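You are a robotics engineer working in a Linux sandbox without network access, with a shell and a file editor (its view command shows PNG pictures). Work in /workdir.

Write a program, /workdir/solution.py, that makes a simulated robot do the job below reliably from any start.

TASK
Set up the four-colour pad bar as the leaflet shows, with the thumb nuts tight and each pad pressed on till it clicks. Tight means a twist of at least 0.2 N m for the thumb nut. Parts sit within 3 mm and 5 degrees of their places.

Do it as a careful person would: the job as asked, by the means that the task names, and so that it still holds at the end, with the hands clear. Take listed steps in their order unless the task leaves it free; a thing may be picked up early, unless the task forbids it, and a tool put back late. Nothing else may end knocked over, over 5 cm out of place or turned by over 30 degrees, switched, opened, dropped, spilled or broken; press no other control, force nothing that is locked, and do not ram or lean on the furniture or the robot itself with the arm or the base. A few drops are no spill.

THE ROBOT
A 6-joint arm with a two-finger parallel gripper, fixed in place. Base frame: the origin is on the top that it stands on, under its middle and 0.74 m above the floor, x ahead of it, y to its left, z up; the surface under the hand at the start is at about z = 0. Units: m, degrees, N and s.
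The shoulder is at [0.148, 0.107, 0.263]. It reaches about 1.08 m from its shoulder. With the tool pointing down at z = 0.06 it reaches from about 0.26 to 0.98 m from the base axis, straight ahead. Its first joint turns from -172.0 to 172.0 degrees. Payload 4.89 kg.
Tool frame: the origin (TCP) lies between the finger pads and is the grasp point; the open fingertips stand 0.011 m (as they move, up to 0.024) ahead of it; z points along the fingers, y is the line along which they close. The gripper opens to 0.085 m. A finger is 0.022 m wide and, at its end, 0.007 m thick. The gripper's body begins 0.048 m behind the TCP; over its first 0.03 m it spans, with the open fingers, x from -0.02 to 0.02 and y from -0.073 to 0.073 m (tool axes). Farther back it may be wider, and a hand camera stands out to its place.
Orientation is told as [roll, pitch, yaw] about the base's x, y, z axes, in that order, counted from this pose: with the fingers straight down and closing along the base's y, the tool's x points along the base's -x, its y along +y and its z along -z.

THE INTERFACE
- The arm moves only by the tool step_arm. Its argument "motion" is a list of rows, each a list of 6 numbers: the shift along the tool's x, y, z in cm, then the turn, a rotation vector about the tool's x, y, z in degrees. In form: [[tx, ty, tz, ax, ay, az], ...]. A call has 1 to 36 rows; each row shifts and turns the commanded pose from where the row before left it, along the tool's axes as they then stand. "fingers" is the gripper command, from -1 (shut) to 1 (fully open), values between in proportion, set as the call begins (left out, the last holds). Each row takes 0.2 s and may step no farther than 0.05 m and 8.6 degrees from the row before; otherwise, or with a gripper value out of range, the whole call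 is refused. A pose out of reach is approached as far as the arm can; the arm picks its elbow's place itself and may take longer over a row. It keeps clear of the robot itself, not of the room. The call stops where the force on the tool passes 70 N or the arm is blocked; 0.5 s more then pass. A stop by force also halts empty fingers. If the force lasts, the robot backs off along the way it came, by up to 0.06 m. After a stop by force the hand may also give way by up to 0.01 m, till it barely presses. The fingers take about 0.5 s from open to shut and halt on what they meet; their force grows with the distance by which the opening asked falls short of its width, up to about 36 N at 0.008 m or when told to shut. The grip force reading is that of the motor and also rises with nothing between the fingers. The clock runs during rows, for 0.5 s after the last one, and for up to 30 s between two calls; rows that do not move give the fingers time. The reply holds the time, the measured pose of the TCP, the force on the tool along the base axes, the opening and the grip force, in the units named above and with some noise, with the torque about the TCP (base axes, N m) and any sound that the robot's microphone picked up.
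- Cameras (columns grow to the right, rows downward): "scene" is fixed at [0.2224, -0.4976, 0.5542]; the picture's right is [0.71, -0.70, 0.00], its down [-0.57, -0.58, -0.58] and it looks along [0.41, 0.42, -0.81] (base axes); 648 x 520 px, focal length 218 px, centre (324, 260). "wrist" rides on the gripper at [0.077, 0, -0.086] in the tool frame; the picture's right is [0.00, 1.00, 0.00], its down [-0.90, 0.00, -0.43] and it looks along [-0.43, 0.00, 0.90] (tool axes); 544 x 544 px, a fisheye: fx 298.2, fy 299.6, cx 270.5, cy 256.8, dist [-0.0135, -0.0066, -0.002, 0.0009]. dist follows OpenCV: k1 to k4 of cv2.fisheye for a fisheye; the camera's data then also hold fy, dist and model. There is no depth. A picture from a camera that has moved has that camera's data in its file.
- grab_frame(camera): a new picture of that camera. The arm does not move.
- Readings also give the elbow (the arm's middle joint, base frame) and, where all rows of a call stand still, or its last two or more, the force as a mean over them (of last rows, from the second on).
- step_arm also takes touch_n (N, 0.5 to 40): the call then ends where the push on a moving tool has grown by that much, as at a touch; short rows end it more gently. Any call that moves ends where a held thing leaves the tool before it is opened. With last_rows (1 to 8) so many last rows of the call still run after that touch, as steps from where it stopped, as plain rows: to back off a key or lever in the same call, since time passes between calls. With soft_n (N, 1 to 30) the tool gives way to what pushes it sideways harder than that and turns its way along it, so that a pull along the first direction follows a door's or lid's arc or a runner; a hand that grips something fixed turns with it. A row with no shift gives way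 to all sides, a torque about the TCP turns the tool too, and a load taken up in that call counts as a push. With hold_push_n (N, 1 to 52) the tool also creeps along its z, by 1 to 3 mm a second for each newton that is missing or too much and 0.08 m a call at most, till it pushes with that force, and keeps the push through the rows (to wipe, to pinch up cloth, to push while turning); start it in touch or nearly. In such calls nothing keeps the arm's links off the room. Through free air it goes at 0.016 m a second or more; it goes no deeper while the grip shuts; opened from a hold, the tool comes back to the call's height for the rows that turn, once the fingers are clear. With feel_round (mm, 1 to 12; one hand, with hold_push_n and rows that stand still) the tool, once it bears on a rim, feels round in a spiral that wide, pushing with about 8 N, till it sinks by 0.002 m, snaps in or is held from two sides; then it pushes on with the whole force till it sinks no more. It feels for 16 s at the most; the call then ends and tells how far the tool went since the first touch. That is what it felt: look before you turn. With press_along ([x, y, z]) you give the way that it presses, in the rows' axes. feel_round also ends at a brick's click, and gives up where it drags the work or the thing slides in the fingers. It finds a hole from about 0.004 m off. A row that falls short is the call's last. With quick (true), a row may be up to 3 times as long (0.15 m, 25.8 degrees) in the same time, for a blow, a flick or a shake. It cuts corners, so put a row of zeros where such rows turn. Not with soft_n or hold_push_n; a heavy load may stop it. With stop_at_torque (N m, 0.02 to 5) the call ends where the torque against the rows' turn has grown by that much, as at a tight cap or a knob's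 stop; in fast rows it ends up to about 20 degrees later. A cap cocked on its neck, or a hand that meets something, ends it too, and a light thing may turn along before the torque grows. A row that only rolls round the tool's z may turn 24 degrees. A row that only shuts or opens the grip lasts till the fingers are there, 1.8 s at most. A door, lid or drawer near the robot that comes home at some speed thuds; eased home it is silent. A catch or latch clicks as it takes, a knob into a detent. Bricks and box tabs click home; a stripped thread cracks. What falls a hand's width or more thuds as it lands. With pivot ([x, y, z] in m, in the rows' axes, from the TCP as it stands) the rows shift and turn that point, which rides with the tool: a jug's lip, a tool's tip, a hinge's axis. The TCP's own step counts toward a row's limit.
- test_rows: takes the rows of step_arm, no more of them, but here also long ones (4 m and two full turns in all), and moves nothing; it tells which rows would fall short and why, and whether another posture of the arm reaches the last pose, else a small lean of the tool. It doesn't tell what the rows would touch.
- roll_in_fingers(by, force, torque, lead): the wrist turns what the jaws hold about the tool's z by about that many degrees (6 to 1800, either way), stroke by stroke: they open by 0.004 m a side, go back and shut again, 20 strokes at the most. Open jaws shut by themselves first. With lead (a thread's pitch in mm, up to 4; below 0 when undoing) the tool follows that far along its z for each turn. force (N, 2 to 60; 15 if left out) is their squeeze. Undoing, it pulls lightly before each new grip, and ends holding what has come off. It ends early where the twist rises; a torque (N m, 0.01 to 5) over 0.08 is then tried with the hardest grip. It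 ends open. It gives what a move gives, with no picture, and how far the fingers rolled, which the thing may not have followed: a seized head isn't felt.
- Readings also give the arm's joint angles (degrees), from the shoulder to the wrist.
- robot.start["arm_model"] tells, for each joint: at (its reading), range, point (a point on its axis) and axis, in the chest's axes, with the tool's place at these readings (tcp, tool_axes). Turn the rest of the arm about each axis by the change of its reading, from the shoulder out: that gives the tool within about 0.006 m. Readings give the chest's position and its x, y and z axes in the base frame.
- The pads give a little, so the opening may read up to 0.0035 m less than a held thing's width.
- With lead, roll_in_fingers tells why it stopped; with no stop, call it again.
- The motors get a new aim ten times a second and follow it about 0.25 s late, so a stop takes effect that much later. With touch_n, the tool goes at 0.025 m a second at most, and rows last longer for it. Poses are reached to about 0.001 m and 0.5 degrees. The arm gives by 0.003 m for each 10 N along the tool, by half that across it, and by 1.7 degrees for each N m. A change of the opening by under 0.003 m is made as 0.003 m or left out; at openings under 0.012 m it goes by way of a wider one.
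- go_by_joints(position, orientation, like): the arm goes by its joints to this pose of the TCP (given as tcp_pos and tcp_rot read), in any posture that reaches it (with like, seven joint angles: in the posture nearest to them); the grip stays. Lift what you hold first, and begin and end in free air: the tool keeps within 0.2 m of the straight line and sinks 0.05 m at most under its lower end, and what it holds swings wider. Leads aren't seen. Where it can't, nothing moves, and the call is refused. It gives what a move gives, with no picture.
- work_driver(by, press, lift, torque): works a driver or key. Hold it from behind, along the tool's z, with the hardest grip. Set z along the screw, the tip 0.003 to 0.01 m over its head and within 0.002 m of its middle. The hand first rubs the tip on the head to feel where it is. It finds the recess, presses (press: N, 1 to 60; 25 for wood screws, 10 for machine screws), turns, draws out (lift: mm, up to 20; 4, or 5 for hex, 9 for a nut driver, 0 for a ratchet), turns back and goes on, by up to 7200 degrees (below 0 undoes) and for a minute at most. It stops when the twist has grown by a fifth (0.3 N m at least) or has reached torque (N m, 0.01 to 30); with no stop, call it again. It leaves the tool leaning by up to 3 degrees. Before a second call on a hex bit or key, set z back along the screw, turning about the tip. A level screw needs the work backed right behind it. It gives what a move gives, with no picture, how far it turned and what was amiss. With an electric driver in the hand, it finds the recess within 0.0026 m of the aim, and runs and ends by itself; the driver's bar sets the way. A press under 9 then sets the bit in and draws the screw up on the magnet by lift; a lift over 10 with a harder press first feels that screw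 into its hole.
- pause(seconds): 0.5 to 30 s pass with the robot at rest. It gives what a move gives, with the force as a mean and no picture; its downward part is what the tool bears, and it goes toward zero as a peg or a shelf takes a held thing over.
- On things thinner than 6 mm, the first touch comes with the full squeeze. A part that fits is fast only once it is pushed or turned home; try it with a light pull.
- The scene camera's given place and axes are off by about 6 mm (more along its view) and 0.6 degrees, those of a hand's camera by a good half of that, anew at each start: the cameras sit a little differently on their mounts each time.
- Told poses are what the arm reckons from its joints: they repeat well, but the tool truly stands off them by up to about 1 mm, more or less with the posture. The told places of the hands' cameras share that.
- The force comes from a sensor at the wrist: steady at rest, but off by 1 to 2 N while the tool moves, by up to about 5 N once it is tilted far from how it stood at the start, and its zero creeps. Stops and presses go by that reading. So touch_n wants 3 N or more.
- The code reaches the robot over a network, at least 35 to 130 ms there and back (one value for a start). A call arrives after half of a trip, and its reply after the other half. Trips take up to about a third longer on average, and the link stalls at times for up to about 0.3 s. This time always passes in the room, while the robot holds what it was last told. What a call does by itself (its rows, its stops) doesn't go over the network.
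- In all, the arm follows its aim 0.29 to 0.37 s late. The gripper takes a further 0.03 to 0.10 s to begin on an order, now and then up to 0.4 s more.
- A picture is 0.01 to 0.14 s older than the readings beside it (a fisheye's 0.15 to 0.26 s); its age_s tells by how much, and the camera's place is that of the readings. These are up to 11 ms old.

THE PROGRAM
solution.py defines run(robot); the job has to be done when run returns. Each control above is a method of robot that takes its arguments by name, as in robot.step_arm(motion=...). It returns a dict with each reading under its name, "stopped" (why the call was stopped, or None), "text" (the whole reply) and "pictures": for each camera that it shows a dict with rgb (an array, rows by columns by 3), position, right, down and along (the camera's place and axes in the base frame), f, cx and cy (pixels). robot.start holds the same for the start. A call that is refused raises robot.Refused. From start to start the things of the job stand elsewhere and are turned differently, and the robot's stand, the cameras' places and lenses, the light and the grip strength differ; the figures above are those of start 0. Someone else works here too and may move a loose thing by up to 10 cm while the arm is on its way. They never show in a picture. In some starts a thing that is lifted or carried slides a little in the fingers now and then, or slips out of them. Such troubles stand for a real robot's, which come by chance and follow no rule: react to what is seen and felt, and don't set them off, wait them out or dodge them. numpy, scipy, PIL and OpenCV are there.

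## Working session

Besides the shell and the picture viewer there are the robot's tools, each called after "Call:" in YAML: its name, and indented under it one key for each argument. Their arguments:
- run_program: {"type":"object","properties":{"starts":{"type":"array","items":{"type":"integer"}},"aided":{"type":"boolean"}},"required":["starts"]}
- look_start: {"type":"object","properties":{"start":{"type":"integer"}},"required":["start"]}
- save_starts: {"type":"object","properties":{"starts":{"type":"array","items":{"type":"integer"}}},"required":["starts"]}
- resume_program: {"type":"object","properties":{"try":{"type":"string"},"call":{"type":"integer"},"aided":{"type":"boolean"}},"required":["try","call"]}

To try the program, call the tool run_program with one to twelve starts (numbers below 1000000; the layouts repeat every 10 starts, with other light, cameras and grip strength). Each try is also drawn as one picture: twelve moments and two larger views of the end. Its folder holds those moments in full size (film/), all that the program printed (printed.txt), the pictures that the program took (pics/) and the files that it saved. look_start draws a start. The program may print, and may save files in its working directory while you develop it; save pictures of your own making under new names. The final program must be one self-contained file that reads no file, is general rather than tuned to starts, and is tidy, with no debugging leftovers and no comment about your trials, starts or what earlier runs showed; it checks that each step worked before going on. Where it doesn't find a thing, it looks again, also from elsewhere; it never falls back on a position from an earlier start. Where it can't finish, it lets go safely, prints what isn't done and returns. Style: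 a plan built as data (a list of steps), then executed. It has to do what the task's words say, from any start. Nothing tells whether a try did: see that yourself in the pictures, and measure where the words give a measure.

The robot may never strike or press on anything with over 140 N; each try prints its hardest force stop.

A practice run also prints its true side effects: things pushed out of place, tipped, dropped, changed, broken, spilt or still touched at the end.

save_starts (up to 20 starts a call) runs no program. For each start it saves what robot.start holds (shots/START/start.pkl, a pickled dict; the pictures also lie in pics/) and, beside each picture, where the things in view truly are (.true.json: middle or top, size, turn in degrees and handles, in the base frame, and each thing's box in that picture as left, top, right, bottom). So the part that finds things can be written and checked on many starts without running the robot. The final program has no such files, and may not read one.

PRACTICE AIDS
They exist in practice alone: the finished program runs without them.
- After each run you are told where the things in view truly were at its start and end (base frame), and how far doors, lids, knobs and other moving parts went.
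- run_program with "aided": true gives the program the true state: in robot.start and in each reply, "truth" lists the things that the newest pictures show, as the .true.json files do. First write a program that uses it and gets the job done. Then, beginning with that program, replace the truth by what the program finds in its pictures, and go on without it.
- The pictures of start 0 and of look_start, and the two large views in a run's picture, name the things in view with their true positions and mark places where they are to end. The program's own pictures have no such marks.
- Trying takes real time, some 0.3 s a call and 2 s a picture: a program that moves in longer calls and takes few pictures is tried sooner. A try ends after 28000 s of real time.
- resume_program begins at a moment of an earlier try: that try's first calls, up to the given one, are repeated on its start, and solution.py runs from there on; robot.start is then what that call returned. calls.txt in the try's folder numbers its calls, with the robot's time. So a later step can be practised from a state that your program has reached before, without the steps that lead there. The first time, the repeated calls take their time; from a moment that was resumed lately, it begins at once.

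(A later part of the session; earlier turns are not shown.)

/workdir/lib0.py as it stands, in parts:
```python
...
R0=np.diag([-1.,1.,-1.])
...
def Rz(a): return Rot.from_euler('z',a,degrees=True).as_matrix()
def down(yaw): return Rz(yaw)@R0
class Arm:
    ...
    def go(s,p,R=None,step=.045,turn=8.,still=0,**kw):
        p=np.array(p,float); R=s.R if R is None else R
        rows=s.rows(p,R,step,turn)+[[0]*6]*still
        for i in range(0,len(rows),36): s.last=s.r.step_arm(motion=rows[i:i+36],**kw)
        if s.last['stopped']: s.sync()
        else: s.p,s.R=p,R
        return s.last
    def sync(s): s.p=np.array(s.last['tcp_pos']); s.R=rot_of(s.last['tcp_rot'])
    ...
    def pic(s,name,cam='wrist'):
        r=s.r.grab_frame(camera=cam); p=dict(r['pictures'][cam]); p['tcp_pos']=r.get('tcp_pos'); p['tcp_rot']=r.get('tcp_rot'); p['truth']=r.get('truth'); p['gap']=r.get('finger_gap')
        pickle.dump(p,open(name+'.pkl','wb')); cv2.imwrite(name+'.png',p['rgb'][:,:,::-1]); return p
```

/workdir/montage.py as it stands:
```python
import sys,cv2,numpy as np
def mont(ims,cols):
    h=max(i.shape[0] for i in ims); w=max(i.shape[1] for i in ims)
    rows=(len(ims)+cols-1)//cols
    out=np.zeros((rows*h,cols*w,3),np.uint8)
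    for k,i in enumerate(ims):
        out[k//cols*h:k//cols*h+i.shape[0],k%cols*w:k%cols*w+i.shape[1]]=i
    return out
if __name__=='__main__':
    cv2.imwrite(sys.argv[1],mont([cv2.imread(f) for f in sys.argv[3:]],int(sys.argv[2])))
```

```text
truly, at the end (base frame, m): spacer block middle [0.267, -0.266, 0.004], turned -156.0 degrees; pad holder middle [0.642, -0.302, 0.009], turned -1.0 degrees; spacer block middle [0.449, -0.232, 0.01], turned -121.0 degrees; pad holder middle [0.991, -0.212, 0.009], turned -93.0 degrees; spacer block middle [0.355, 0.091, 0.006], turned 19.0 degrees; pad holder middle [0.844, -0.229, 0.009], turned -89.0 degrees; spacer block middle [0.309, -0.138, 0.008], turned -25.0 degrees; pad holder middle [0.935, -0.001, 0.009], turned -77.0 degrees; thumb nut middle [0.546, -0.176, 0.007], turned -125.0 degrees; silicone pad middle [0.563, -0.262, 0.02], turned 18.0 degrees; thumb nut middle [0.483, -0.326, 0.007], turned -27.0 degrees; silicone pad middle [0.735, -0.326, 0.022], turned 79.0 degrees; thumb nut middle [0.364, -0.25, 0.007], turned 173.0 degrees; silicone pad middle [0.398, -0.326, 0.026], turned -4.0 degrees; thumb nut middle [0.661, -0.208, 0.007], turned 174.0 degrees; silicone pad middle [0.746, -0.194, 0.024], turned -82.0 degrees
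[ 0.267 -0.266  0.004] 0 every row is in reach ['stopped', 'text', 'every row is in reach', 'truth', 'pictures']
[ 0.267 -0.266  0.004] 90 every row is in reach ['stopped', 'text', 'every row is in reach', 'truth', 'pictures']
[ 0.267 -0.266  0.004] -90 every row is in reach ['stopped', 'text', 'every row is in reach', 'truth', 'pictures']
[ 0.267 -0.266  0.004] 160 would fall short: row 2, 3 (row 2: joint 6 at its end (1 is at the shoulder); short by 0.015 m and 5.0 degrees; another posture of the arm reaches the last pose) ['stopped', 'text', 'would fall short', 'truth', 'pictures']
[ 0.991 -0.212  0.009] 0 would fall short: row 1, 2 (row 1: joint 3 at its end (1 is at the shoulder); short by 0.048 m and 2.0 degrees; no clear posture reaches the last pose from here; it does with the tool turned by [-7.0, -29.0, 0.0] degrees about the base axes) ['stopped', 'text', 'would fall short', 'truth', 'pictures']
[ 0.991 -0.212  0.009] 90 would fall short: row 2, 3 (row 2: joint 3 at its end (1 is at the shoulder); short by 0.049 m and 8.0 degrees; no clear posture reaches the last pose from here; it does with the tool turned by [-7.0, -29.0, 0.0] degrees about the base axes) ['stopped', 'text', 'would fall short', 'truth', 'pictures']
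[ 0.991 -0.212  0.009] -90 would fall short: row 2, 3 (row 2: joint 3 at its end (1 is at the shoulder); short by 0.049 m and 13.0 degrees; no clear posture reaches the last pose from here; it does with the tool turned by [-7.0, -29.0, 0.0] degrees about the base axes) ['stopped', 'text', 'would fall short', 'truth', 'pictures']
[ 0.991 -0.212  0.009] 160 would fall short: row 3, 4 (row 3: joint 3 at its end (1 is at the shoulder); short by 0.048 m and 16.0 degrees; no clear posture reaches the last pose from here; it does with the tool turned by [6.0, -29.0, 0.0] degrees about the base axes) ['stopped', 'text', 'would fall short', 'truth', 'pictures']

start 7: the program ran to its end; ended at 68 s after 59 calls; force stops 0; side effects: none; picture: runs/004_start7/film.png
truly, at the start (base frame, m): spacer block middle [0.358, 0.051, 0.004], turned 40.0 degrees; pad holder middle [0.893, -0.282, 0.009], turned -6.0 degrees; spacer block middle [0.391, -0.282, 0.01], turned -140.0 degrees; pad holder middle [1.004, -0.273, 0.009], turned -154.0 degrees; spacer block middle [0.267, -0.038, 0.006], turned -176.0 degrees; pad holder middle [0.793, -0.234, 0.009], turned -79.0 degrees; spacer block middle [0.251, -0.306, 0.008], turned 99.0 degrees; pad holder middle [0.937, -0.037, 0.009], turned 58.0 degrees; thumb nut middle [0.661, -0.195, 0.007], turned -1.0 degrees; silicone pad middle [0.57, 0.002, 0.02], turned 34.0 degrees; thumb nut middle [0.401, -0.074, 0.007], turned 66.0 degrees; silicone pad middle [0.516, -0.276, 0.022], turned 22.0 degrees; thumb nut middle [0.353, -0.177, 0.007], turned 137.0 degrees; silicone pad middle [0.47, -0.187, 0.026], turned 29.0 degrees; thumb nut middle [0.676, -0.243, 0.007], turned -27.0 degrees; silicone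 pad middle [0.809, -0.013, 0.024], turned -69.0 degrees
truly, at the end (base frame, m): spacer block middle [0.358, 0.051, 0.004], turned 40.0 degrees; pad holder middle [0.893, -0.282, 0.009], turned -6.0 degrees; spacer block middle [0.391, -0.282, 0.01], turned -140.0 degrees; pad holder middle [1.004, -0.273, 0.009], turned -154.0 degrees; spacer block middle [0.267, -0.038, 0.006], turned -176.0 degrees; pad holder middle [0.793, -0.234, 0.009], turned -79.0 degrees; spacer block middle [0.251, -0.306, 0.008], turned 99.0 degrees; pad holder middle [0.937, -0.037, 0.009], turned 58.0 degrees; thumb nut middle [0.661, -0.195, 0.007], turned -1.0 degrees; silicone pad middle [0.57, 0.002, 0.02], turned 34.0 degrees; thumb nut middle [0.401, -0.074, 0.007], turned 66.0 degrees; silicone pad middle [0.516, -0.276, 0.022], turned 22.0 degrees; thumb nut middle [0.353, -0.177, 0.007], turned 137.0 degrees; silicone pad middle [0.47, -0.187, 0.026], turned 29.0 degrees; thumb nut middle [0.676, -0.243, 0.007], turned -27.0 degrees; silicone pad middle [0.809, -0.013, 0.024], turned -69.0 degrees
[ 0.267 -0.038  0.006] 0 would fall short: row 2 (row 2: the arm would meet the robot's body; short by 0.138 m and 0.0 degrees; another posture of the arm reaches the last pose) ['stopped', 'text', 'would fall short', 'truth', 'pictures']
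[ 0.267 -0.038  0.006] 90 would fall short: row 3 (row 3: the arm would meet the robot's body; short by 0.138 m and 0.0 degrees; another posture of the arm reaches the last pose) ['stopped', 'text', 'would fall short', 'truth', 'pictures']
[ 0.267 -0.038  0.006] -90 would fall short: row 3 (row 3: the arm would meet the robot's body; short by 0.138 m and 0.0 degrees; another posture of the arm reaches the last pose) ['stopped', 'text', 'would fall short', 'truth', 'pictures']
[ 0.267 -0.038  0.006] 160 would fall short: row 3, 4 (row 3: joint 6 at its end (1 is at the shoulder); short by 0.041 m and 18.0 degrees; another posture of the arm reaches the last pose) ['stopped', 'text', 'would fall short', 'truth', 'pictures']
[ 1.004 -0.273  0.009] 0 would fall short: row 1, 2 (row 1: joint 3 at its end (1 is at the shoulder); short by 0.075 m and 2.0 degrees; no clear posture reaches the last pose from here) ['stopped', 'text', 'would fall short', 'truth', 'pictures']
[ 1.004 -0.273  0.009] 90 would fall short: row 2, 3 (row 2: joint 3 at its end (1 is at the shoulder); short by 0.076 m and 14.0 degrees; no clear posture reaches the last pose from here) ['stopped', 'text', 'would fall short', 'truth', 'pictures']
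[ 1.004 -0.273  0.009] -90 would fall short: row 2, 3 (row 2: joint 3 at its end (1 is at the shoulder); short by 0.075 m and 16.0 degrees; no clear posture reaches the last pose from here) ['stopped', 'text', 'would fall short', 'truth', 'pictures']
[ 1.004 -0.273  0.009] 160 would fall short: row 3, 4 (row 3: joint 3 at its end (1 is at the shoulder); short by 0.075 m and 24.0 degrees; no clear posture reaches the last pose from here) ['stopped', 'text', 'would fall short', 'truth', 'pictures']

start 8: the program ran to its end; ended at 72 s after 58 calls; force stops 0; side effects: none; picture: runs/004_start8/film.png
truly, at the start (base frame, m): spacer block middle [0.608, -0.651, 0.004], turned -47.0 degrees; pad holder middle [0.253, -0.133, 0.009], turned 124.0 degrees; spacer block middle [0.642, -0.429, 0.01], turned 59.0 degrees; pad holder middle [0.489, -0.288, 0.009], turned -133.0 degrees; spacer block middle [0.476, -0.502, 0.006], turned -146.0 degrees; pad holder middle [0.132, -0.433, 0.009], turned -149.0 degrees; spacer block middle [0.666, -0.743, 0.008], turned -38.0 degrees; pad holder middle [0.39, -0.202, 0.009], turned -28.0 degrees; thumb nut middle [0.252, -0.517, 0.007], turned -136.0 degrees; silicone pad middle [0.327, -0.314, 0.02], turned 142.0 degrees; thumb nut middle [0.465, -0.35, 0.007], turned -84.0 degrees; silicone pad middle [0.292, -0.617, 0.022], turned 154.0 degrees; thumb nut middle [0.169, -0.313, 0.007], turned -50.0 degrees; silicone pad middle [0.526, -0.427, 0.026], turned -170.0 degrees; thumb nut middle [0.35, -0.701, 0.007], turned -61.0 degrees; silicone pad middle [0.424, -0.392, 0.024], turned -132.0 degrees
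truly, at the end (base frame, m): spacer block middle [0.608, -0.651, 0.004], turned -47.0 degrees; pad holder middle [0.253, -0.133, 0.009], turned 124.0 degrees; spacer block middle [0.642, -0.429, 0.01], turned 59.0 degrees; pad holder middle [0.489, -0.288, 0.009], turned -133.0 degrees; spacer block middle [0.476, -0.502, 0.006], turned -146.0 degrees; pad holder middle [0.132, -0.433, 0.009], turned -149.0 degrees; spacer block middle [0.666, -0.743, 0.008], turned -38.0 degrees; pad holder middle [0.39, -0.202, 0.009], turned -28.0 degrees; thumb nut middle [0.252, -0.517, 0.007], turned -136.0 degrees; silicone pad middle [0.327, -0.314, 0.02], turned 142.0 degrees; thumb nut middle [0.465, -0.35, 0.007], turned -84.0 degrees; silicone pad middle [0.292, -0.617, 0.022], turned 154.0 degrees; thumb nut middle [0.169, -0.313, 0.007], turned -50.0 degrees; silicone pad middle [0.526, -0.427, 0.026], turned -170.0 degrees; thumb nut middle [0.35, -0.701, 0.007], turned -61.0 degrees; silicone pad middle [0.424, -0.392, 0.024], turned -132.0 degrees
[ 0.253 -0.133  0.009] 0 would fall short: row 2 (row 2: the arm would meet the robot's body; short by 0.118 m and 0.0 degrees; another posture of the arm reaches the last pose) ['stopped', 'text', 'would fall short', 'truth', 'pictures']
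[ 0.253 -0.133  0.009] 90 would fall short: row 3 (row 3: the arm would meet the robot's body; short by 0.118 m and 0.0 degrees; another posture of the arm reaches the last pose) ['stopped', 'text', 'would fall short', 'truth', 'pictures']
[ 0.253 -0.133  0.009] -90 would fall short: row 3 (row 3: the arm would meet the robot's body; short by 0.118 m and 0.0 degrees; another posture of the arm reaches the last pose) ['stopped', 'text', 'would fall short', 'truth', 'pictures']
[ 0.253 -0.133  0.009] 160 would fall short: row 3, 4 (row 3: joint 6 at its end (1 is at the shoulder); short by 0.034 m and 17.0 degrees; another posture of the arm reaches the last pose) ['stopped', 'text', 'would fall short', 'truth', 'pictures']
[ 0.666 -0.743  0.008] 0 would fall short: row 1, 2 (row 1: joint 3 at its end (1 is at the shoulder); short by 0.051 m and 0.0 degrees; no clear posture reaches the last pose from here; it does with the tool turned by [-23.0, -19.0, 0.0] degrees about the base axes) ['stopped', 'text', 'would fall short', 'truth', 'pictures']
[ 0.666 -0.743  0.008] 90 would fall short: row 2, 3 (row 2: joint 3 at its end (1 is at the shoulder); short by 0.051 m and 12.0 degrees; no clear posture reaches the last pose from here; it does with the tool turned by [-23.0, -19.0, 0.0] degrees about the base axes) ['stopped', 'text', 'would fall short', 'truth', 'pictures']
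[ 0.666 -0.743  0.008] -90 would fall short: row 2, 3 (row 2: joint 3 at its end (1 is at the shoulder); short by 0.051 m and 11.0 degrees; no clear posture reaches the last pose from here; it does with the tool turned by [-23.0, -19.0, 0.0] degrees about the base axes) ['stopped', 'text', 'would fall short', 'truth', 'pictures']
[ 0.666 -0.743  0.008] 160 would fall short: row 3, 4 (row 3: joint 3 at its end (1 is at the shoulder); short by 0.05 m and 19.0 degrees; no clear posture reaches the last pose from here; it does with the tool turned by [-13.0, -27.0, 0.0] degrees about the base axes) ['stopped', 'text', 'would fall short', 'truth', 'pictures']

start 9: the program ran to its end; ended at 72 s after 60 calls; force stops 0; side effects: none; picture: runs/004_start9/film.png
truly, at the start (base frame, m): spacer block middle [0.323, -0.117, 0.004], turned -14.0 degrees; pad holder middle [0.801, -0.672, 0.009], turned 28.0 degrees; spacer block middle [0.225, -0.365, 0.01], turned -58.0 degrees; pad holder middle [0.658, -0.689, 0.009], turned 124.0 degrees; spacer block middle [0.408, -0.038, 0.006], turned 92.0 degrees; pad holder middle [0.761, -0.516, 0.009], turned -170.0 degrees; spacer block middle [0.182, -0.262, 0.008], turned 139.0 degrees; pad holder middle [0.613, -0.578, 0.009], turned 115.0 degrees; thumb nut middle [0.524, -0.608, 0.007], turned 141.0 degrees; silicone pad middle [0.556, -0.677, 0.02], turned -59.0 degrees; thumb nut middle [0.362, -0.327, 0.007], turned -59.0 degrees; silicone pad middle [0.642, -0.372, 0.022], turned 107.0 degrees; thumb nut middle [0.41, -0.576, 0.007], turned -156.0 degrees; silicone pad middle [0.353, -0.423, 0.026], turned 150.0 degrees; thumb nut middle [0.328, -0.554, 0.007], turned -139.0 degrees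; silicone pad middle [0.468, -0.523, 0.024], turned -102.0 degrees
truly, at the end (base frame, m): spacer block middle [0.323, -0.117, 0.004], turned -14.0 degrees; pad holder middle [0.801, -0.672, 0.009], turned 28.0 degrees; spacer block middle [0.225, -0.365, 0.01], turned -58.0 degrees; pad holder middle [0.658, -0.689, 0.009], turned 124.0 degrees; spacer block middle [0.408, -0.038, 0.006], turned 92.0 degrees; pad holder middle [0.761, -0.516, 0.009], turned -170.0 degrees; spacer block middle [0.182, -0.262, 0.008], turned 139.0 degrees; pad holder middle [0.613, -0.578, 0.009], turned 115.0 degrees; thumb nut middle [0.524, -0.608, 0.007], turned 141.0 degrees; silicone pad middle [0.556, -0.677, 0.02], turned -59.0 degrees; thumb nut middle [0.362, -0.327, 0.007], turned -59.0 degrees; silicone pad middle [0.642, -0.372, 0.022], turned 107.0 degrees; thumb nut middle [0.41, -0.576, 0.007], turned -156.0 degrees; silicone pad middle [0.353, -0.423, 0.026], turned 150.0 degrees; thumb nut middle [0.328, -0.554, 0.007], turned -139.0 degrees; silicone pad middle [0.468, -0.523, 0.024], turned -102.0 degrees
[ 0.408 -0.038  0.006] 0 every row is in reach ['stopped', 'text', 'every row is in reach', 'truth', 'pictures']
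[ 0.408 -0.038  0.006] 90 every row is in reach ['stopped', 'text', 'every row is in reach', 'truth', 'pictures']
[ 0.408 -0.038  0.006] -90 every row is in reach ['stopped', 'text', 'every row is in reach', 'truth', 'pictures']
[ 0.408 -0.038  0.006] 160 would fall short: row 3, 4 (row 3: joint 6 at its end (1 is at the shoulder); short by 0.004 m and 1.0 degrees; another posture of the arm reaches the last pose) ['stopped', 'text', 'would fall short', 'truth', 'pictures']
[ 0.801 -0.672  0.009] 0 would fall short: row 1, 2 (row 1: joint 3 at its end (1 is at the shoulder); short by 0.093 m and 2.0 degrees; no clear posture reaches the last pose from here) ['stopped', 'text', 'would fall short', 'truth', 'pictures']
[ 0.801 -0.672  0.009] 90 would fall short: row 2, 3 (row 2: joint 3 at its end (1 is at the shoulder); short by 0.093 m and 23.0 degrees; no clear posture reaches the last pose from here) ['stopped', 'text', 'would fall short', 'truth', 'pictures']
[ 0.801 -0.672  0.009] -90 would fall short: row 2, 3 (row 2: joint 3 at its end (1 is at the shoulder); short by 0.093 m and 20.0 degrees; no clear posture reaches the last pose from here) ['stopped', 'text', 'would fall short', 'truth', 'pictures']
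[ 0.801 -0.672  0.009] 160 would fall short: row 3, 4 (row 3: joint 3 at its end (1 is at the shoulder); short by 0.093 m and 39.0 degrees; no clear posture reaches the last pose from here) ['stopped', 'text', 'would fall short', 'truth', 'pictures']

start 15: the program ran to its end; ended at 70 s after 60 calls; force stops 0; side effects: none; picture: runs/004_start15/film.png
truly, at the start (base frame, m): spacer block middle [0.089, 0.347, 0.004], turned 114.0 degrees; pad holder middle [0.222, 0.652, 0.009], turned -95.0 degrees; spacer block middle [0.329, 0.453, 0.01], turned -146.0 degrees; pad holder middle [0.164, 0.945, 0.009], turned 143.0 degrees; spacer block middle [0.072, 0.251, 0.006], turned 58.0 degrees; pad holder middle [0.041, 0.841, 0.009], turned -127.0 degrees; spacer block middle [0.239, 0.28, 0.008], turned -9.0 degrees; pad holder middle [0.286, 0.875, 0.009], turned 106.0 degrees; thumb nut middle [0.009, 0.478, 0.007], turned 120.0 degrees; silicone pad middle [0.201, 0.556, 0.02], turned -81.0 degrees; thumb nut middle [0.016, 0.644, 0.007], turned 144.0 degrees; silicone pad middle [0.182, 0.763, 0.022], turned -98.0 degrees; thumb nut middle [0.243, 0.719, 0.007], turned 133.0 degrees; silicone pad middle [0.201, 0.422, 0.026], turned 14.0 degrees; thumb nut middle [0.296, 0.557, 0.007], turned -44.0 degrees; silicone pad middle [0.336, 0.726, 0.024], turned 173.0 degrees
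truly, at the end (base frame, m): spacer block middle [0.089, 0.347, 0.004], turned 114.0 degrees; pad holder middle [0.222, 0.652, 0.009], turned -95.0 degrees; spacer block middle [0.329, 0.453, 0.01], turned -146.0 degrees; pad holder middle [0.164, 0.945, 0.009], turned 143.0 degrees; spacer block middle [0.072, 0.251, 0.006], turned 58.0 degrees; pad holder middle [0.041, 0.841, 0.009], turned -127.0 degrees; spacer block middle [0.239, 0.28, 0.008], turned -9.0 degrees; pad holder middle [0.286, 0.875, 0.009], turned 106.0 degrees; thumb nut middle [0.009, 0.478, 0.007], turned 120.0 degrees; silicone pad middle [0.201, 0.556, 0.02], turned -81.0 degrees; thumb nut middle [0.016, 0.644, 0.007], turned 144.0 degrees; silicone pad middle [0.182, 0.763, 0.022], turned -98.0 degrees; thumb nut middle [0.243, 0.719, 0.007], turned 133.0 degrees; silicone pad middle [0.201, 0.422, 0.026], turned 14.0 degrees; thumb nut middle [0.296, 0.557, 0.007], turned -44.0 degrees; silicone pad middle [0.336, 0.726, 0.024], turned 173.0 degrees
[0.072 0.251 0.006] 0 every row is in reach ['stopped', 'text', 'every row is in reach', 'truth', 'pictures']
[0.072 0.251 0.006] 90 every row is in reach ['stopped', 'text', 'every row is in reach', 'truth', 'pictures']
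[0.072 0.251 0.006] -90 would fall short: row 2, 3 (row 2: joint 6 at its end (1 is at the shoulder); short by 0.005 m and 1.0 degrees; another posture of the arm reaches the last pose) ['stopped', 'text', 'would fall short', 'truth', 'pictures']
[0.072 0.251 0.006] 160 every row is in reach ['stopped', 'text', 'every row is in reach', 'truth', 'pictures']
[0.164 0.945 0.009] 0 every row is in reach ['stopped', 'text', 'every row is in reach', 'truth', 'pictures']
[0.164 0.945 0.009] 90 every row is in reach ['stopped', 'text', 'every row is in reach', 'truth', 'pictures']
[0.164 0.945 0.009] -90 every row is in reach ['stopped', 'text', 'every row is in reach', 'truth', 'pictures']
[0.164 0.945 0.009] 160 every row is in reach ['stopped', 'text', 'every row is in reach', 'truth', 'pictures']
```

```bash
cd /workdir; python3 -c "
from geo import *
from montage import mont
np.set_printoptions(precision=4,suppress=True)
L=lambda s,n:pickle.load(open(f'runs/004_start{s}/{n}.pkl','rb'))
for s in (0,1):
  for n in ('s5','again0','again1'):
    c=L(s,n); print(c['position'],c['right'],c['down'],c['age_s'])
for s in (0,5,15,3):
    st=pickle.load(open(f'shots/{s}/start.pkl','rb')); m=st['arm_model']; print(m['point'][:2],m['range'])
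    c=st['pictures']['wrist']; R=np.array(m['tool_axes']).T; print(R.T@(c['position']-np.array(m['tcp'])-st['chest position']), R.T@c['right'],R.T@c['along'])
print([L(15,f'h{i}')['position'][2] for i in range(16)])
ims=[]
for s in (1,3,8):
    ims+= [L(s,n)['rgb'] for n in ('s0','s1','s2','s5')]
cv2.imwrite('v/a.png',mont(ims,4)[:,:,::-1])
"
```

```text
[ 0.3586 -0.2649  0.4159] [ 0.6565 -0.7543 -0.0026] [-0.6796 -0.593   0.4317] 0.216
[ 0.3586 -0.2649  0.4159] [ 0.6566 -0.7543 -0.0027] [-0.6796 -0.5931  0.4317] 0.196
[ 0.3586 -0.2649  0.4159] [ 0.6566 -0.7543 -0.0027] [-0.6796 -0.5931  0.4317] 0.22
[ 0.3991 -0.0918  0.4153] [ 0.9996 -0.0286  0.0012] [-0.0264 -0.902   0.4309] 0.158
[ 0.3991 -0.0918  0.4153] [ 0.9996 -0.0286  0.0012] [-0.0264 -0.9019  0.4309] 0.171
[ 0.3991 -0.0918  0.4153] [ 0.9996 -0.0286  0.0012] [-0.0264 -0.9019  0.431 ] 0.185
[[0.06, 0.0, 0.0], [0.1477, 0.1065, 0.0]] [[-170.0, 170.0], [-95.0, 112.0], [0.0, 0.0], [2.0, 164.0], [-66.0, 273.0], [-170.0, 170.0], [-175.0, 175.0]]
[ 0.0771  0.0003 -0.0861] [0.0006 1.     0.0007] [-0.4307 -0.0004  0.9025]
[[0.06, 0.0, 0.0], [-0.0749, 0.0291, 0.0]] [[-170.0, 170.0], [-95.0, 112.0], [0.0, 0.0], [2.0, 164.0], [-66.0, 273.0], [-170.0, 170.0], [-175.0, 175.0]]
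[ 0.0768  0.0003 -0.0859] [-0.0016  1.      0.0031] [-0.4309 -0.0034  0.9024]
[[0.06, 0.0, 0.0], [-0.0057, 0.1214, 0.0]] [[-170.0, 170.0], [-95.0, 112.0], [0.0, 0.0], [2.0, 164.0], [-66.0, 273.0], [-170.0, 170.0], [-175.0, 175.0]]
[ 0.0768 -0.0007 -0.0856] [-0.0008  1.      0.0021] [-0.4307 -0.0022  0.9025]
[[0.06, 0.0, 0.0], [0.1919, -0.0407, 0.0]] [[-170.0, 170.0], [-95.0, 112.0], [0.0, 0.0], [2.0, 164.0], [-66.0, 273.0], [-170.0, 170.0], [-175.0, 175.0]]
[ 0.0764  0.0003 -0.086 ] [0.0006 1.     0.0003] [-0.4314 -0.      0.9021]
[np.float64(0.3157), np.float64(0.3154), np.float64(0.3159), np.float64(0.3149), np.float64(0.3157), np.float64(0.3148), np.float64(0.3158), np.float64(0.3152), np.float64(0.3154), np.float64(0.3153), np.float64(0.3148), np.float64(0.3151), np.float64(0.3152), np.float64(0.3152), np.float64(0.3152), np.float64(0.3148)]
```

View /workdir/v/a.png

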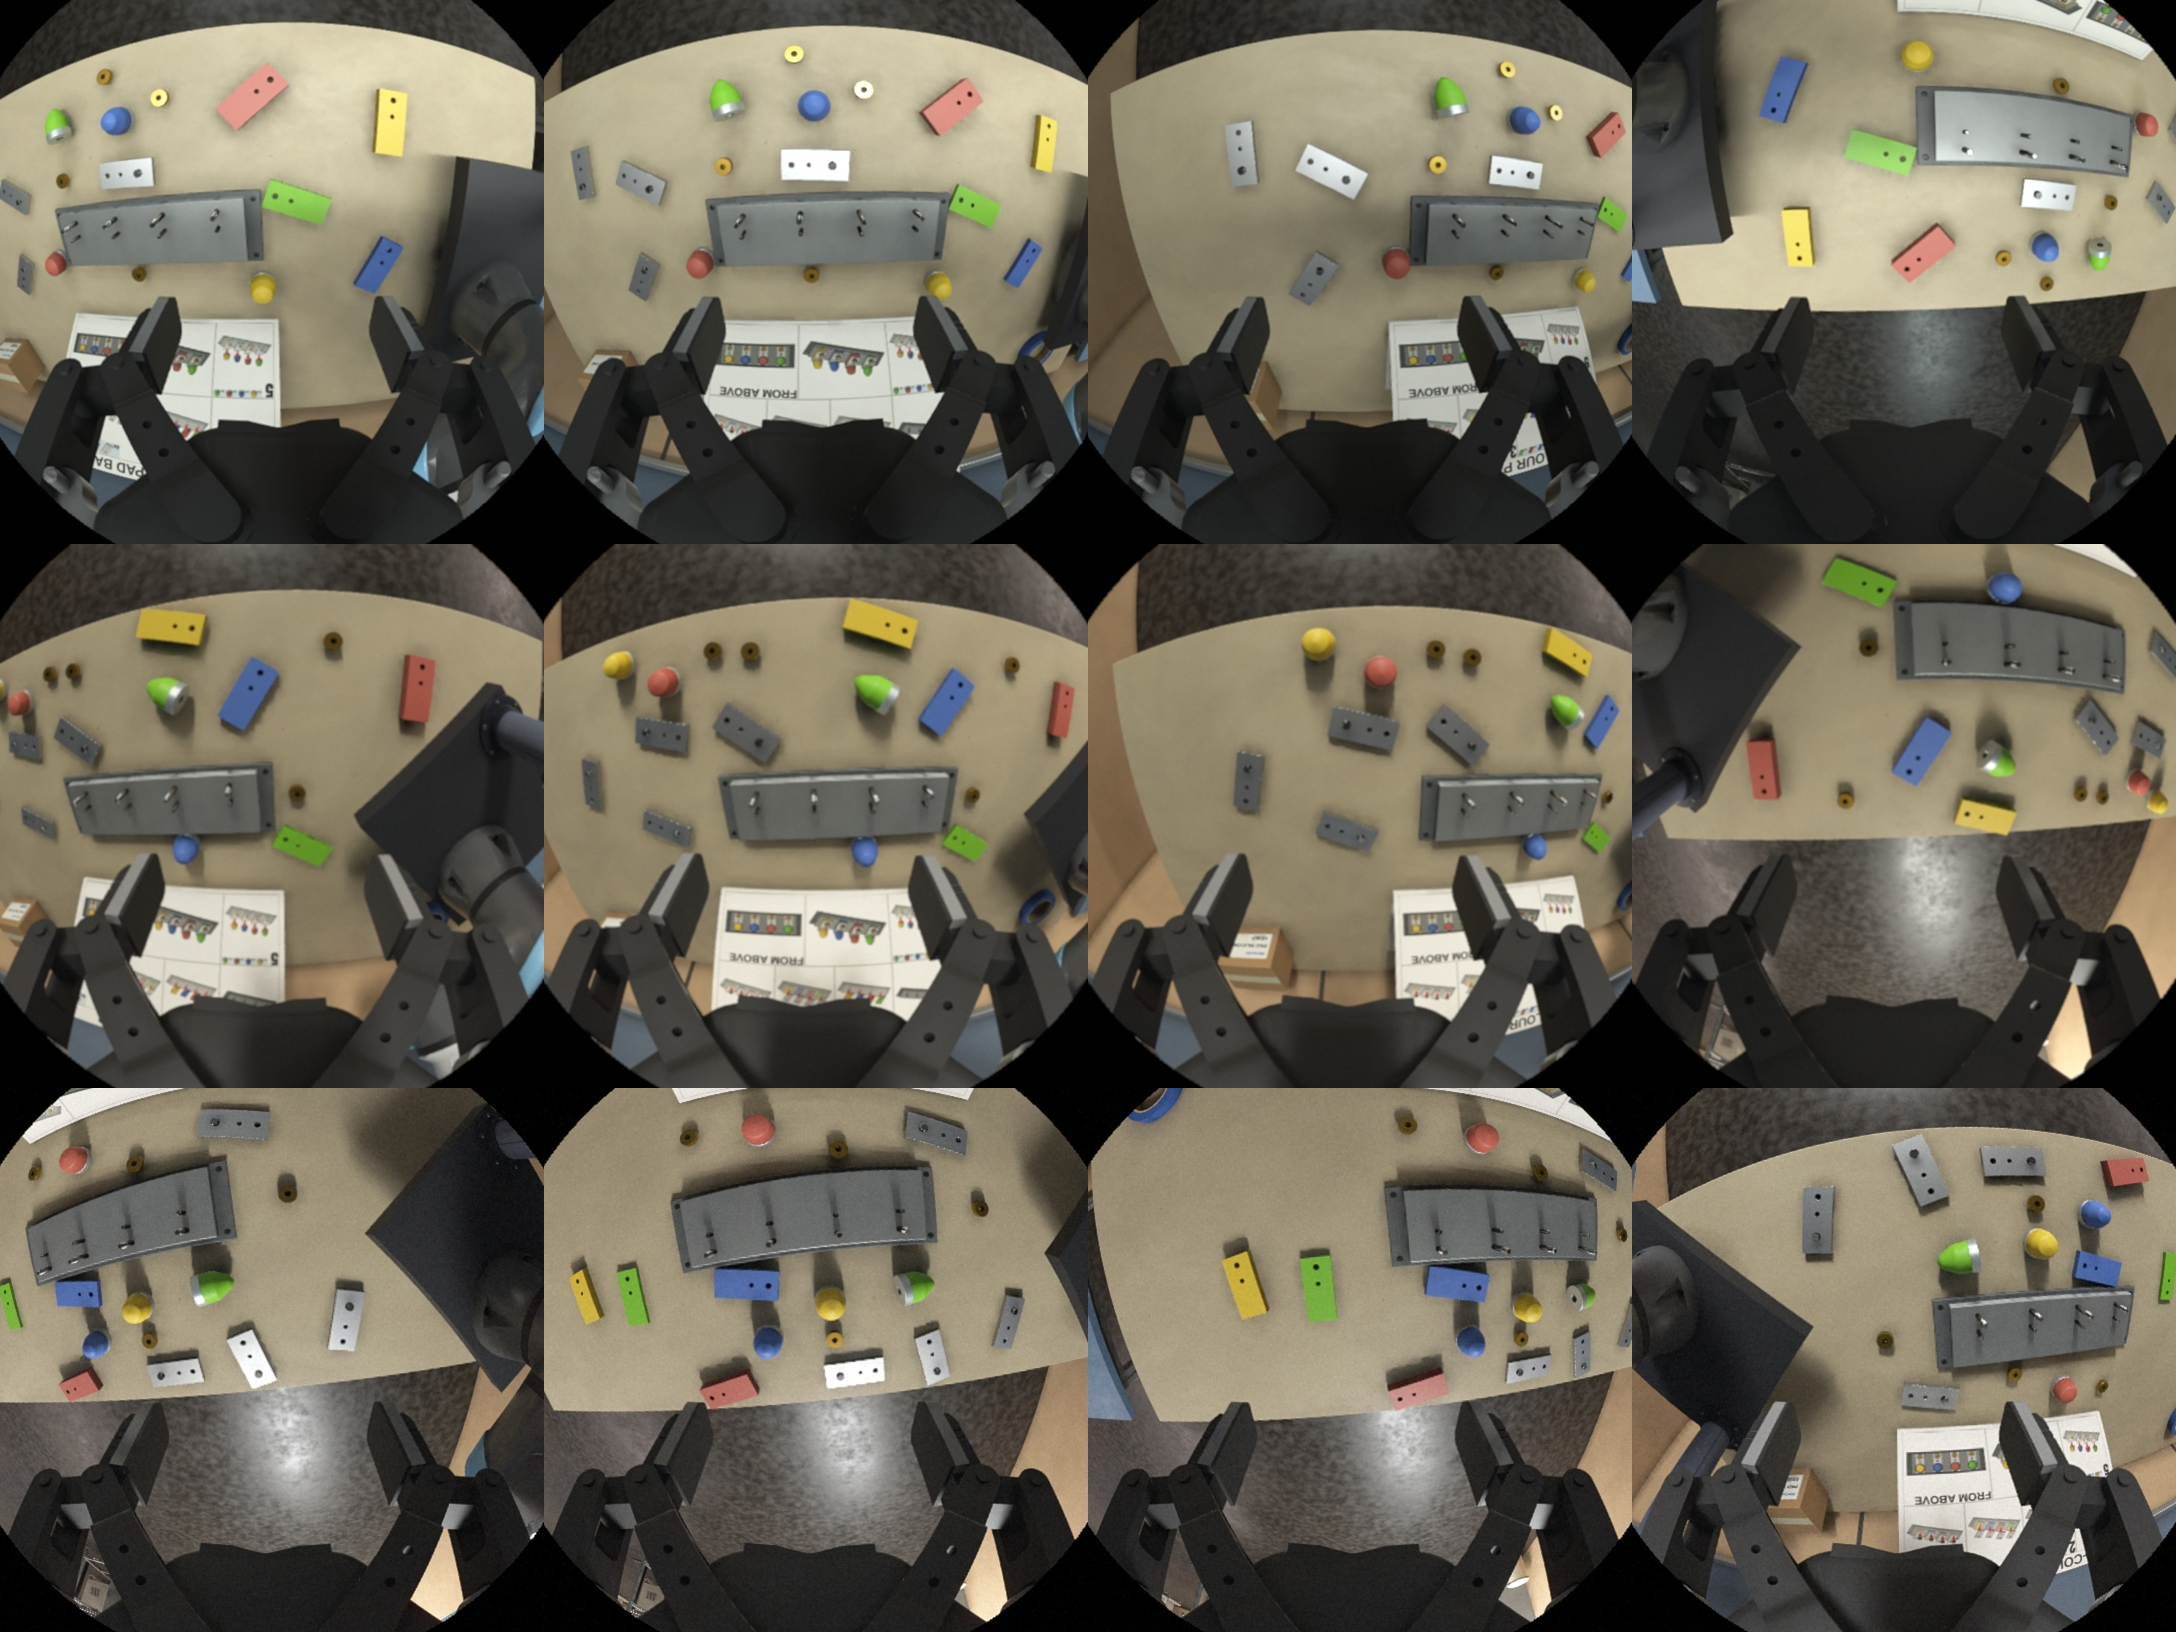

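```bash
cd /workdir; cat lib0.py > solution.py; cat >> solution.py <<'E'
def pose(bearing,tilt,spin): return Rz(bearing)@Rot.from_euler('y',-tilt,degrees=True).as_matrix()@Rz(spin)@R0
def run(robot):
    a=Arm(robot)
    def sh(t):
        l=a.last; print(t,l['t'],l['tcp_pos'],l['tcp_rot'],'F',l['wrist_force'],'gap',l['finger_gap'],l['stopped'],[x for x in l['text'].split('\n') if x.split(':')[0] not in ('t','tcp_pos','tcp_rot','wrist_force','torque','finger_gap','grasp_force','joint angles','elbow','chest position','chest axes','stopped',"joints allow a turn about the tool's z of")])
    a.go([.45,-.3,.25]); a.go([.46,-.72,.2],down(-45))
    for g in (85,60,50,42,26,0):
        a.go([.46,-.72,.035],fingers=g/42.5-1,still=4)
        a.go([.46,-.72,.0],step=.002,touch_n=3); sh(f'touch {g}')
        a.go(a.p+[0,0,.002],still=3); sh('  up2')
    a.go([.46,-.72,.12])
    c=np.array([.725,-.794]); u=(c-[.06,0]); u/=np.linalg.norm(u); b=np.degrees(np.arctan2(u[1],u[0]))
    R=pose(b,35,-90)
    tip=np.array([*(c-u*.008),.008])
    a.go(tip-R[:,2]*.024+[*(-u*.1),.1],R)
    a.go(tip-R[:,2]*.024+[0,0,.03],R,still=3); sh('above'); a.pic('d0')
    a.go(a.p-[0,0,.035],step=.002,touch_n=4); sh('touch'); a.pic('d1')
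    a.go(a.p-[0,0,.001],still=2); sh('press')
    for i in range(3):
        a.go(a.p+[*(-u*.02),0],step=.005,still=2); sh('drag')
    a.pic('d2')
    a.go(a.p+[*(-u*.06),0],step=.01,hold_push_n=8,press_along=[float(x) for x in a.R.T@[0,0,-1]]); sh('drag hold'); a.sync()
    a.pic('d3')
    a.go(a.p+[0,0,.06],still=2); sh('up'); a.pic('d4'); a.pic('d5','scene')
E
```

```text
(no output)
```

Call:
run_program:
  starts: [0]
  aided: true

```text
start 0: the program ran to its end; ended at 61 s after 36 calls; force stops 0; side effects: none; picture: runs/005_start0/film.png
truly, at the start (base frame, m): spacer block middle [0.359, -0.168, 0.004], turned -139.0 degrees; pad holder middle [0.586, -0.753, 0.009], turned -54.0 degrees; spacer block middle [0.19, -0.323, 0.01], turned -162.0 degrees; pad holder middle [0.698, -0.443, 0.009], turned -148.0 degrees; spacer block middle [0.212, -0.19, 0.006], turned -68.0 degrees; pad holder middle [0.725, -0.794, 0.009], turned 158.0 degrees; spacer block middle [0.292, -0.256, 0.008], turned 138.0 degrees; pad holder middle [0.698, -0.642, 0.009], turned 94.0 degrees; thumb nut middle [0.363, -0.535, 0.007], turned -11.0 degrees; silicone pad middle [0.472, -0.325, 0.02], turned 4.0 degrees; thumb nut middle [0.522, -0.386, 0.007], turned 141.0 degrees; silicone pad middle [0.311, -0.625, 0.022], turned -145.0 degrees; thumb nut middle [0.418, -0.607, 0.007], turned 137.0 degrees; silicone pad middle [0.247, -0.544, 0.026], turned -43.0 degrees; thumb nut middle [0.436, -0.551, 0.007], turned 36.0 degrees; silicone pad middle [0.571, -0.578, 0.024], turned 42.0 degrees
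truly, at the end (base frame, m): spacer block middle [0.359, -0.168, 0.004], turned -139.0 degrees; pad holder middle [0.58, -0.75, 0.009], turned -41.0 degrees; spacer block middle [0.19, -0.323, 0.01], turned -162.0 degrees; pad holder middle [0.698, -0.443, 0.009], turned -148.0 degrees; spacer block middle [0.212, -0.19, 0.006], turned -68.0 degrees; pad holder middle [0.656, -0.71, 0.009], turned 160.0 degrees; spacer block middle [0.292, -0.256, 0.008], turned 138.0 degrees; pad holder middle [0.697, -0.639, 0.009], turned 88.0 degrees; thumb nut middle [0.363, -0.535, 0.007], turned -11.0 degrees; silicone pad middle [0.311, -0.625, 0.022], turned -145.0 degrees; thumb nut middle [0.418, -0.607, 0.007], turned 137.0 degrees; silicone pad middle [0.247, -0.544, 0.026], turned -43.0 degrees; silicone pad middle [0.571, -0.578, 0.024], turned 42.0 degrees; pad silicone carton middle [1.029, -0.555, 0.055], turned -38.0 degrees
changed by as much as was asked; the commanded pose now lies on the row's line, as far along as the tool got"]
  up2 28.7 [0.4594, -0.7202, 0.0246] [0.0, -0.2, -45.0] F [0.1, -0.7, -0.2] gap 0.0419 None ['mean force: [0.13, -0.69, -0.04]']
touch 26 32.5 [0.4603, -0.7195, 0.024] [0.0, -0.1, -45.0] F [0.4, -0.8, 1.2] gap 0.0259 stopped in row 8: the force on the tool changed by as much as was asked; the commanded pose now lies on the row's line, as far along as the tool got ["stopped in row 8: the force on the tool changed by as much as was asked; the commanded pose now lies on the row's line, as far along as the tool got"]
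  up2 34.1 [0.46, -0.7197, 0.0261] [0.0, -0.2, -45.0] F [-0.1, -0.2, -0.2] gap 0.0259 None ['mean force: [0.02, -0.27, -0.16]']
touch 0 38.0 [0.4597, -0.72, 0.0242] [0.0, -0.1, -45.0] F [-0.8, -0.6, 1.1] gap 0.0 stopped in row 8: the force on the tool changed by as much as was asked; the commanded pose now lies on the row's line, as far along as the tool got ["stopped in row 8: the force on the tool changed by as much as was asked; the commanded pose now lies on the row's line, as far along as the tool got"]
  up2 39.5 [0.4597, -0.72, 0.0262] [0.0, -0.2, -45.0] F [-0.4, -0.8, 0.3] gap 0.0 None ['mean force: [-0.48, -0.84, 0.37]']
above 46.0 [0.7115, -0.7776, 0.0571] [34.9, -0.1, -140.1] F [0.2, -1.4, -0.4] gap 0.0 None ['mean force: [0.87, -2.03, -0.03]']
touch 50.0 [0.7117, -0.778, 0.0325] [34.9, -0.1, -140.1] F [0.6, -1.5, 0.6] gap 0.0 stopped in row 16: the force on the tool changed by as much as was asked; the commanded pose now lies on the row's line, as far along as the tool got ["stopped in row 16: the force on the tool changed by as much as was asked; the commanded pose now lies on the row's line, as far along as the tool got"]
press 51.4 [0.7117, -0.778, 0.0325] [35.0, -0.1, -140.1] F [0.2, -1.0, 2.7] gap 0.0 None ['mean force: [0.11, -1.04, 2.16]']
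drag 53.3 [0.6985, -0.7626, 0.0323] [35.1, 0.0, -140.1] F [1.7, -2.5, 2.8] gap 0.0 None ['mean force: [1.49, -2.41, 2.75]']
drag 55.3 [0.6859, -0.747, 0.0322] [35.1, 0.0, -140.1] F [2.2, -2.4, 3.2] gap 0.0 None ['mean force: [1.71, -2.38, 3.21]']
drag 57.2 [0.6729, -0.7322, 0.0322] [35.1, 0.0, -140.1] F [2.0, -1.6, 2.9] gap 0.0 None ['mean force: [1.91, -1.69, 3.17]']
drag hold 59.2 [0.6348, -0.6867, 0.0322] [35.5, 0.0, -140.1] F [2.9, -4.4, 7.9] gap 0.0 None []
up 60.8 [0.6346, -0.6864, 0.0881] [34.9, -0.1, -140.1] F [0.5, -0.9, -0.3] gap 0.0 None ['mean force: [0.33, -0.81, 0.01]']
```

```bash
cd /workdir; cut -c1-110 runs/005_start0/printed.txt | head -12; cd runs/005_start0; python3 ../../montage.py ../../v/a.png 4 d1.png d2.png d4.png d5.png
```

```text
touch 85 9.9 [0.4597, -0.7198, 0.0112] [0.0, -0.1, -45.0] F [1.0, -0.5, 1.5] gap 0.0851 stopped in row 15: the
  up2 11.4 [0.4597, -0.7199, 0.0131] [0.0, -0.2, -45.0] F [0.3, 0.3, 0.5] gap 0.0851 None ['mean force: [0.46,
touch 60 15.9 [0.4602, -0.72, 0.019] [0.0, -0.1, -45.0] F [0.0, -0.3, 0.7] gap 0.0599 stopped in row 11: the f
  up2 17.4 [0.4602, -0.7201, 0.0211] [0.0, -0.2, -45.0] F [0.3, -0.1, -0.6] gap 0.0599 None ['mean force: [0.2
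touch 50 21.6 [0.4602, -0.7197, 0.0214] [0.0, -0.1, -45.0] F [0.2, -0.4, 0.8] gap 0.05 stopped in row 10: the 
  up2 23.1 [0.4604, -0.7198, 0.0231] [0.0, -0.2, -45.0] F [-0.1, -0.4, 0.1] gap 0.05 None ['mean force: [0.01,
touch 42 27.1 [0.4598, -0.7203, 0.0222] [0.0, -0.1, -45.0] F [0.0, -1.0, 1.8] gap 0.0419 stopped in row 9: the
  up2 28.7 [0.4594, -0.7202, 0.0246] [0.0, -0.2, -45.0] F [0.1, -0.7, -0.2] gap 0.0419 None ['mean force: [0.1
touch 26 32.5 [0.4603, -0.7195, 0.024] [0.0, -0.1, -45.0] F [0.4, -0.8, 1.2] gap 0.0259 stopped in row 8: the 
  up2 34.1 [0.46, -0.7197, 0.0261] [0.0, -0.2, -45.0] F [-0.1, -0.2, -0.2] gap 0.0259 None ['mean force: [0.02
touch 0 38.0 [0.4597, -0.72, 0.0242] [0.0, -0.1, -45.0] F [-0.8, -0.6, 1.1] gap 0.0 stopped in row 8: the forc
  up2 39.5 [0.4597, -0.72, 0.0262] [0.0, -0.2, -45.0] F [-0.4, -0.8, 0.3] gap 0.0 None ['mean force: [-0.48, -
```

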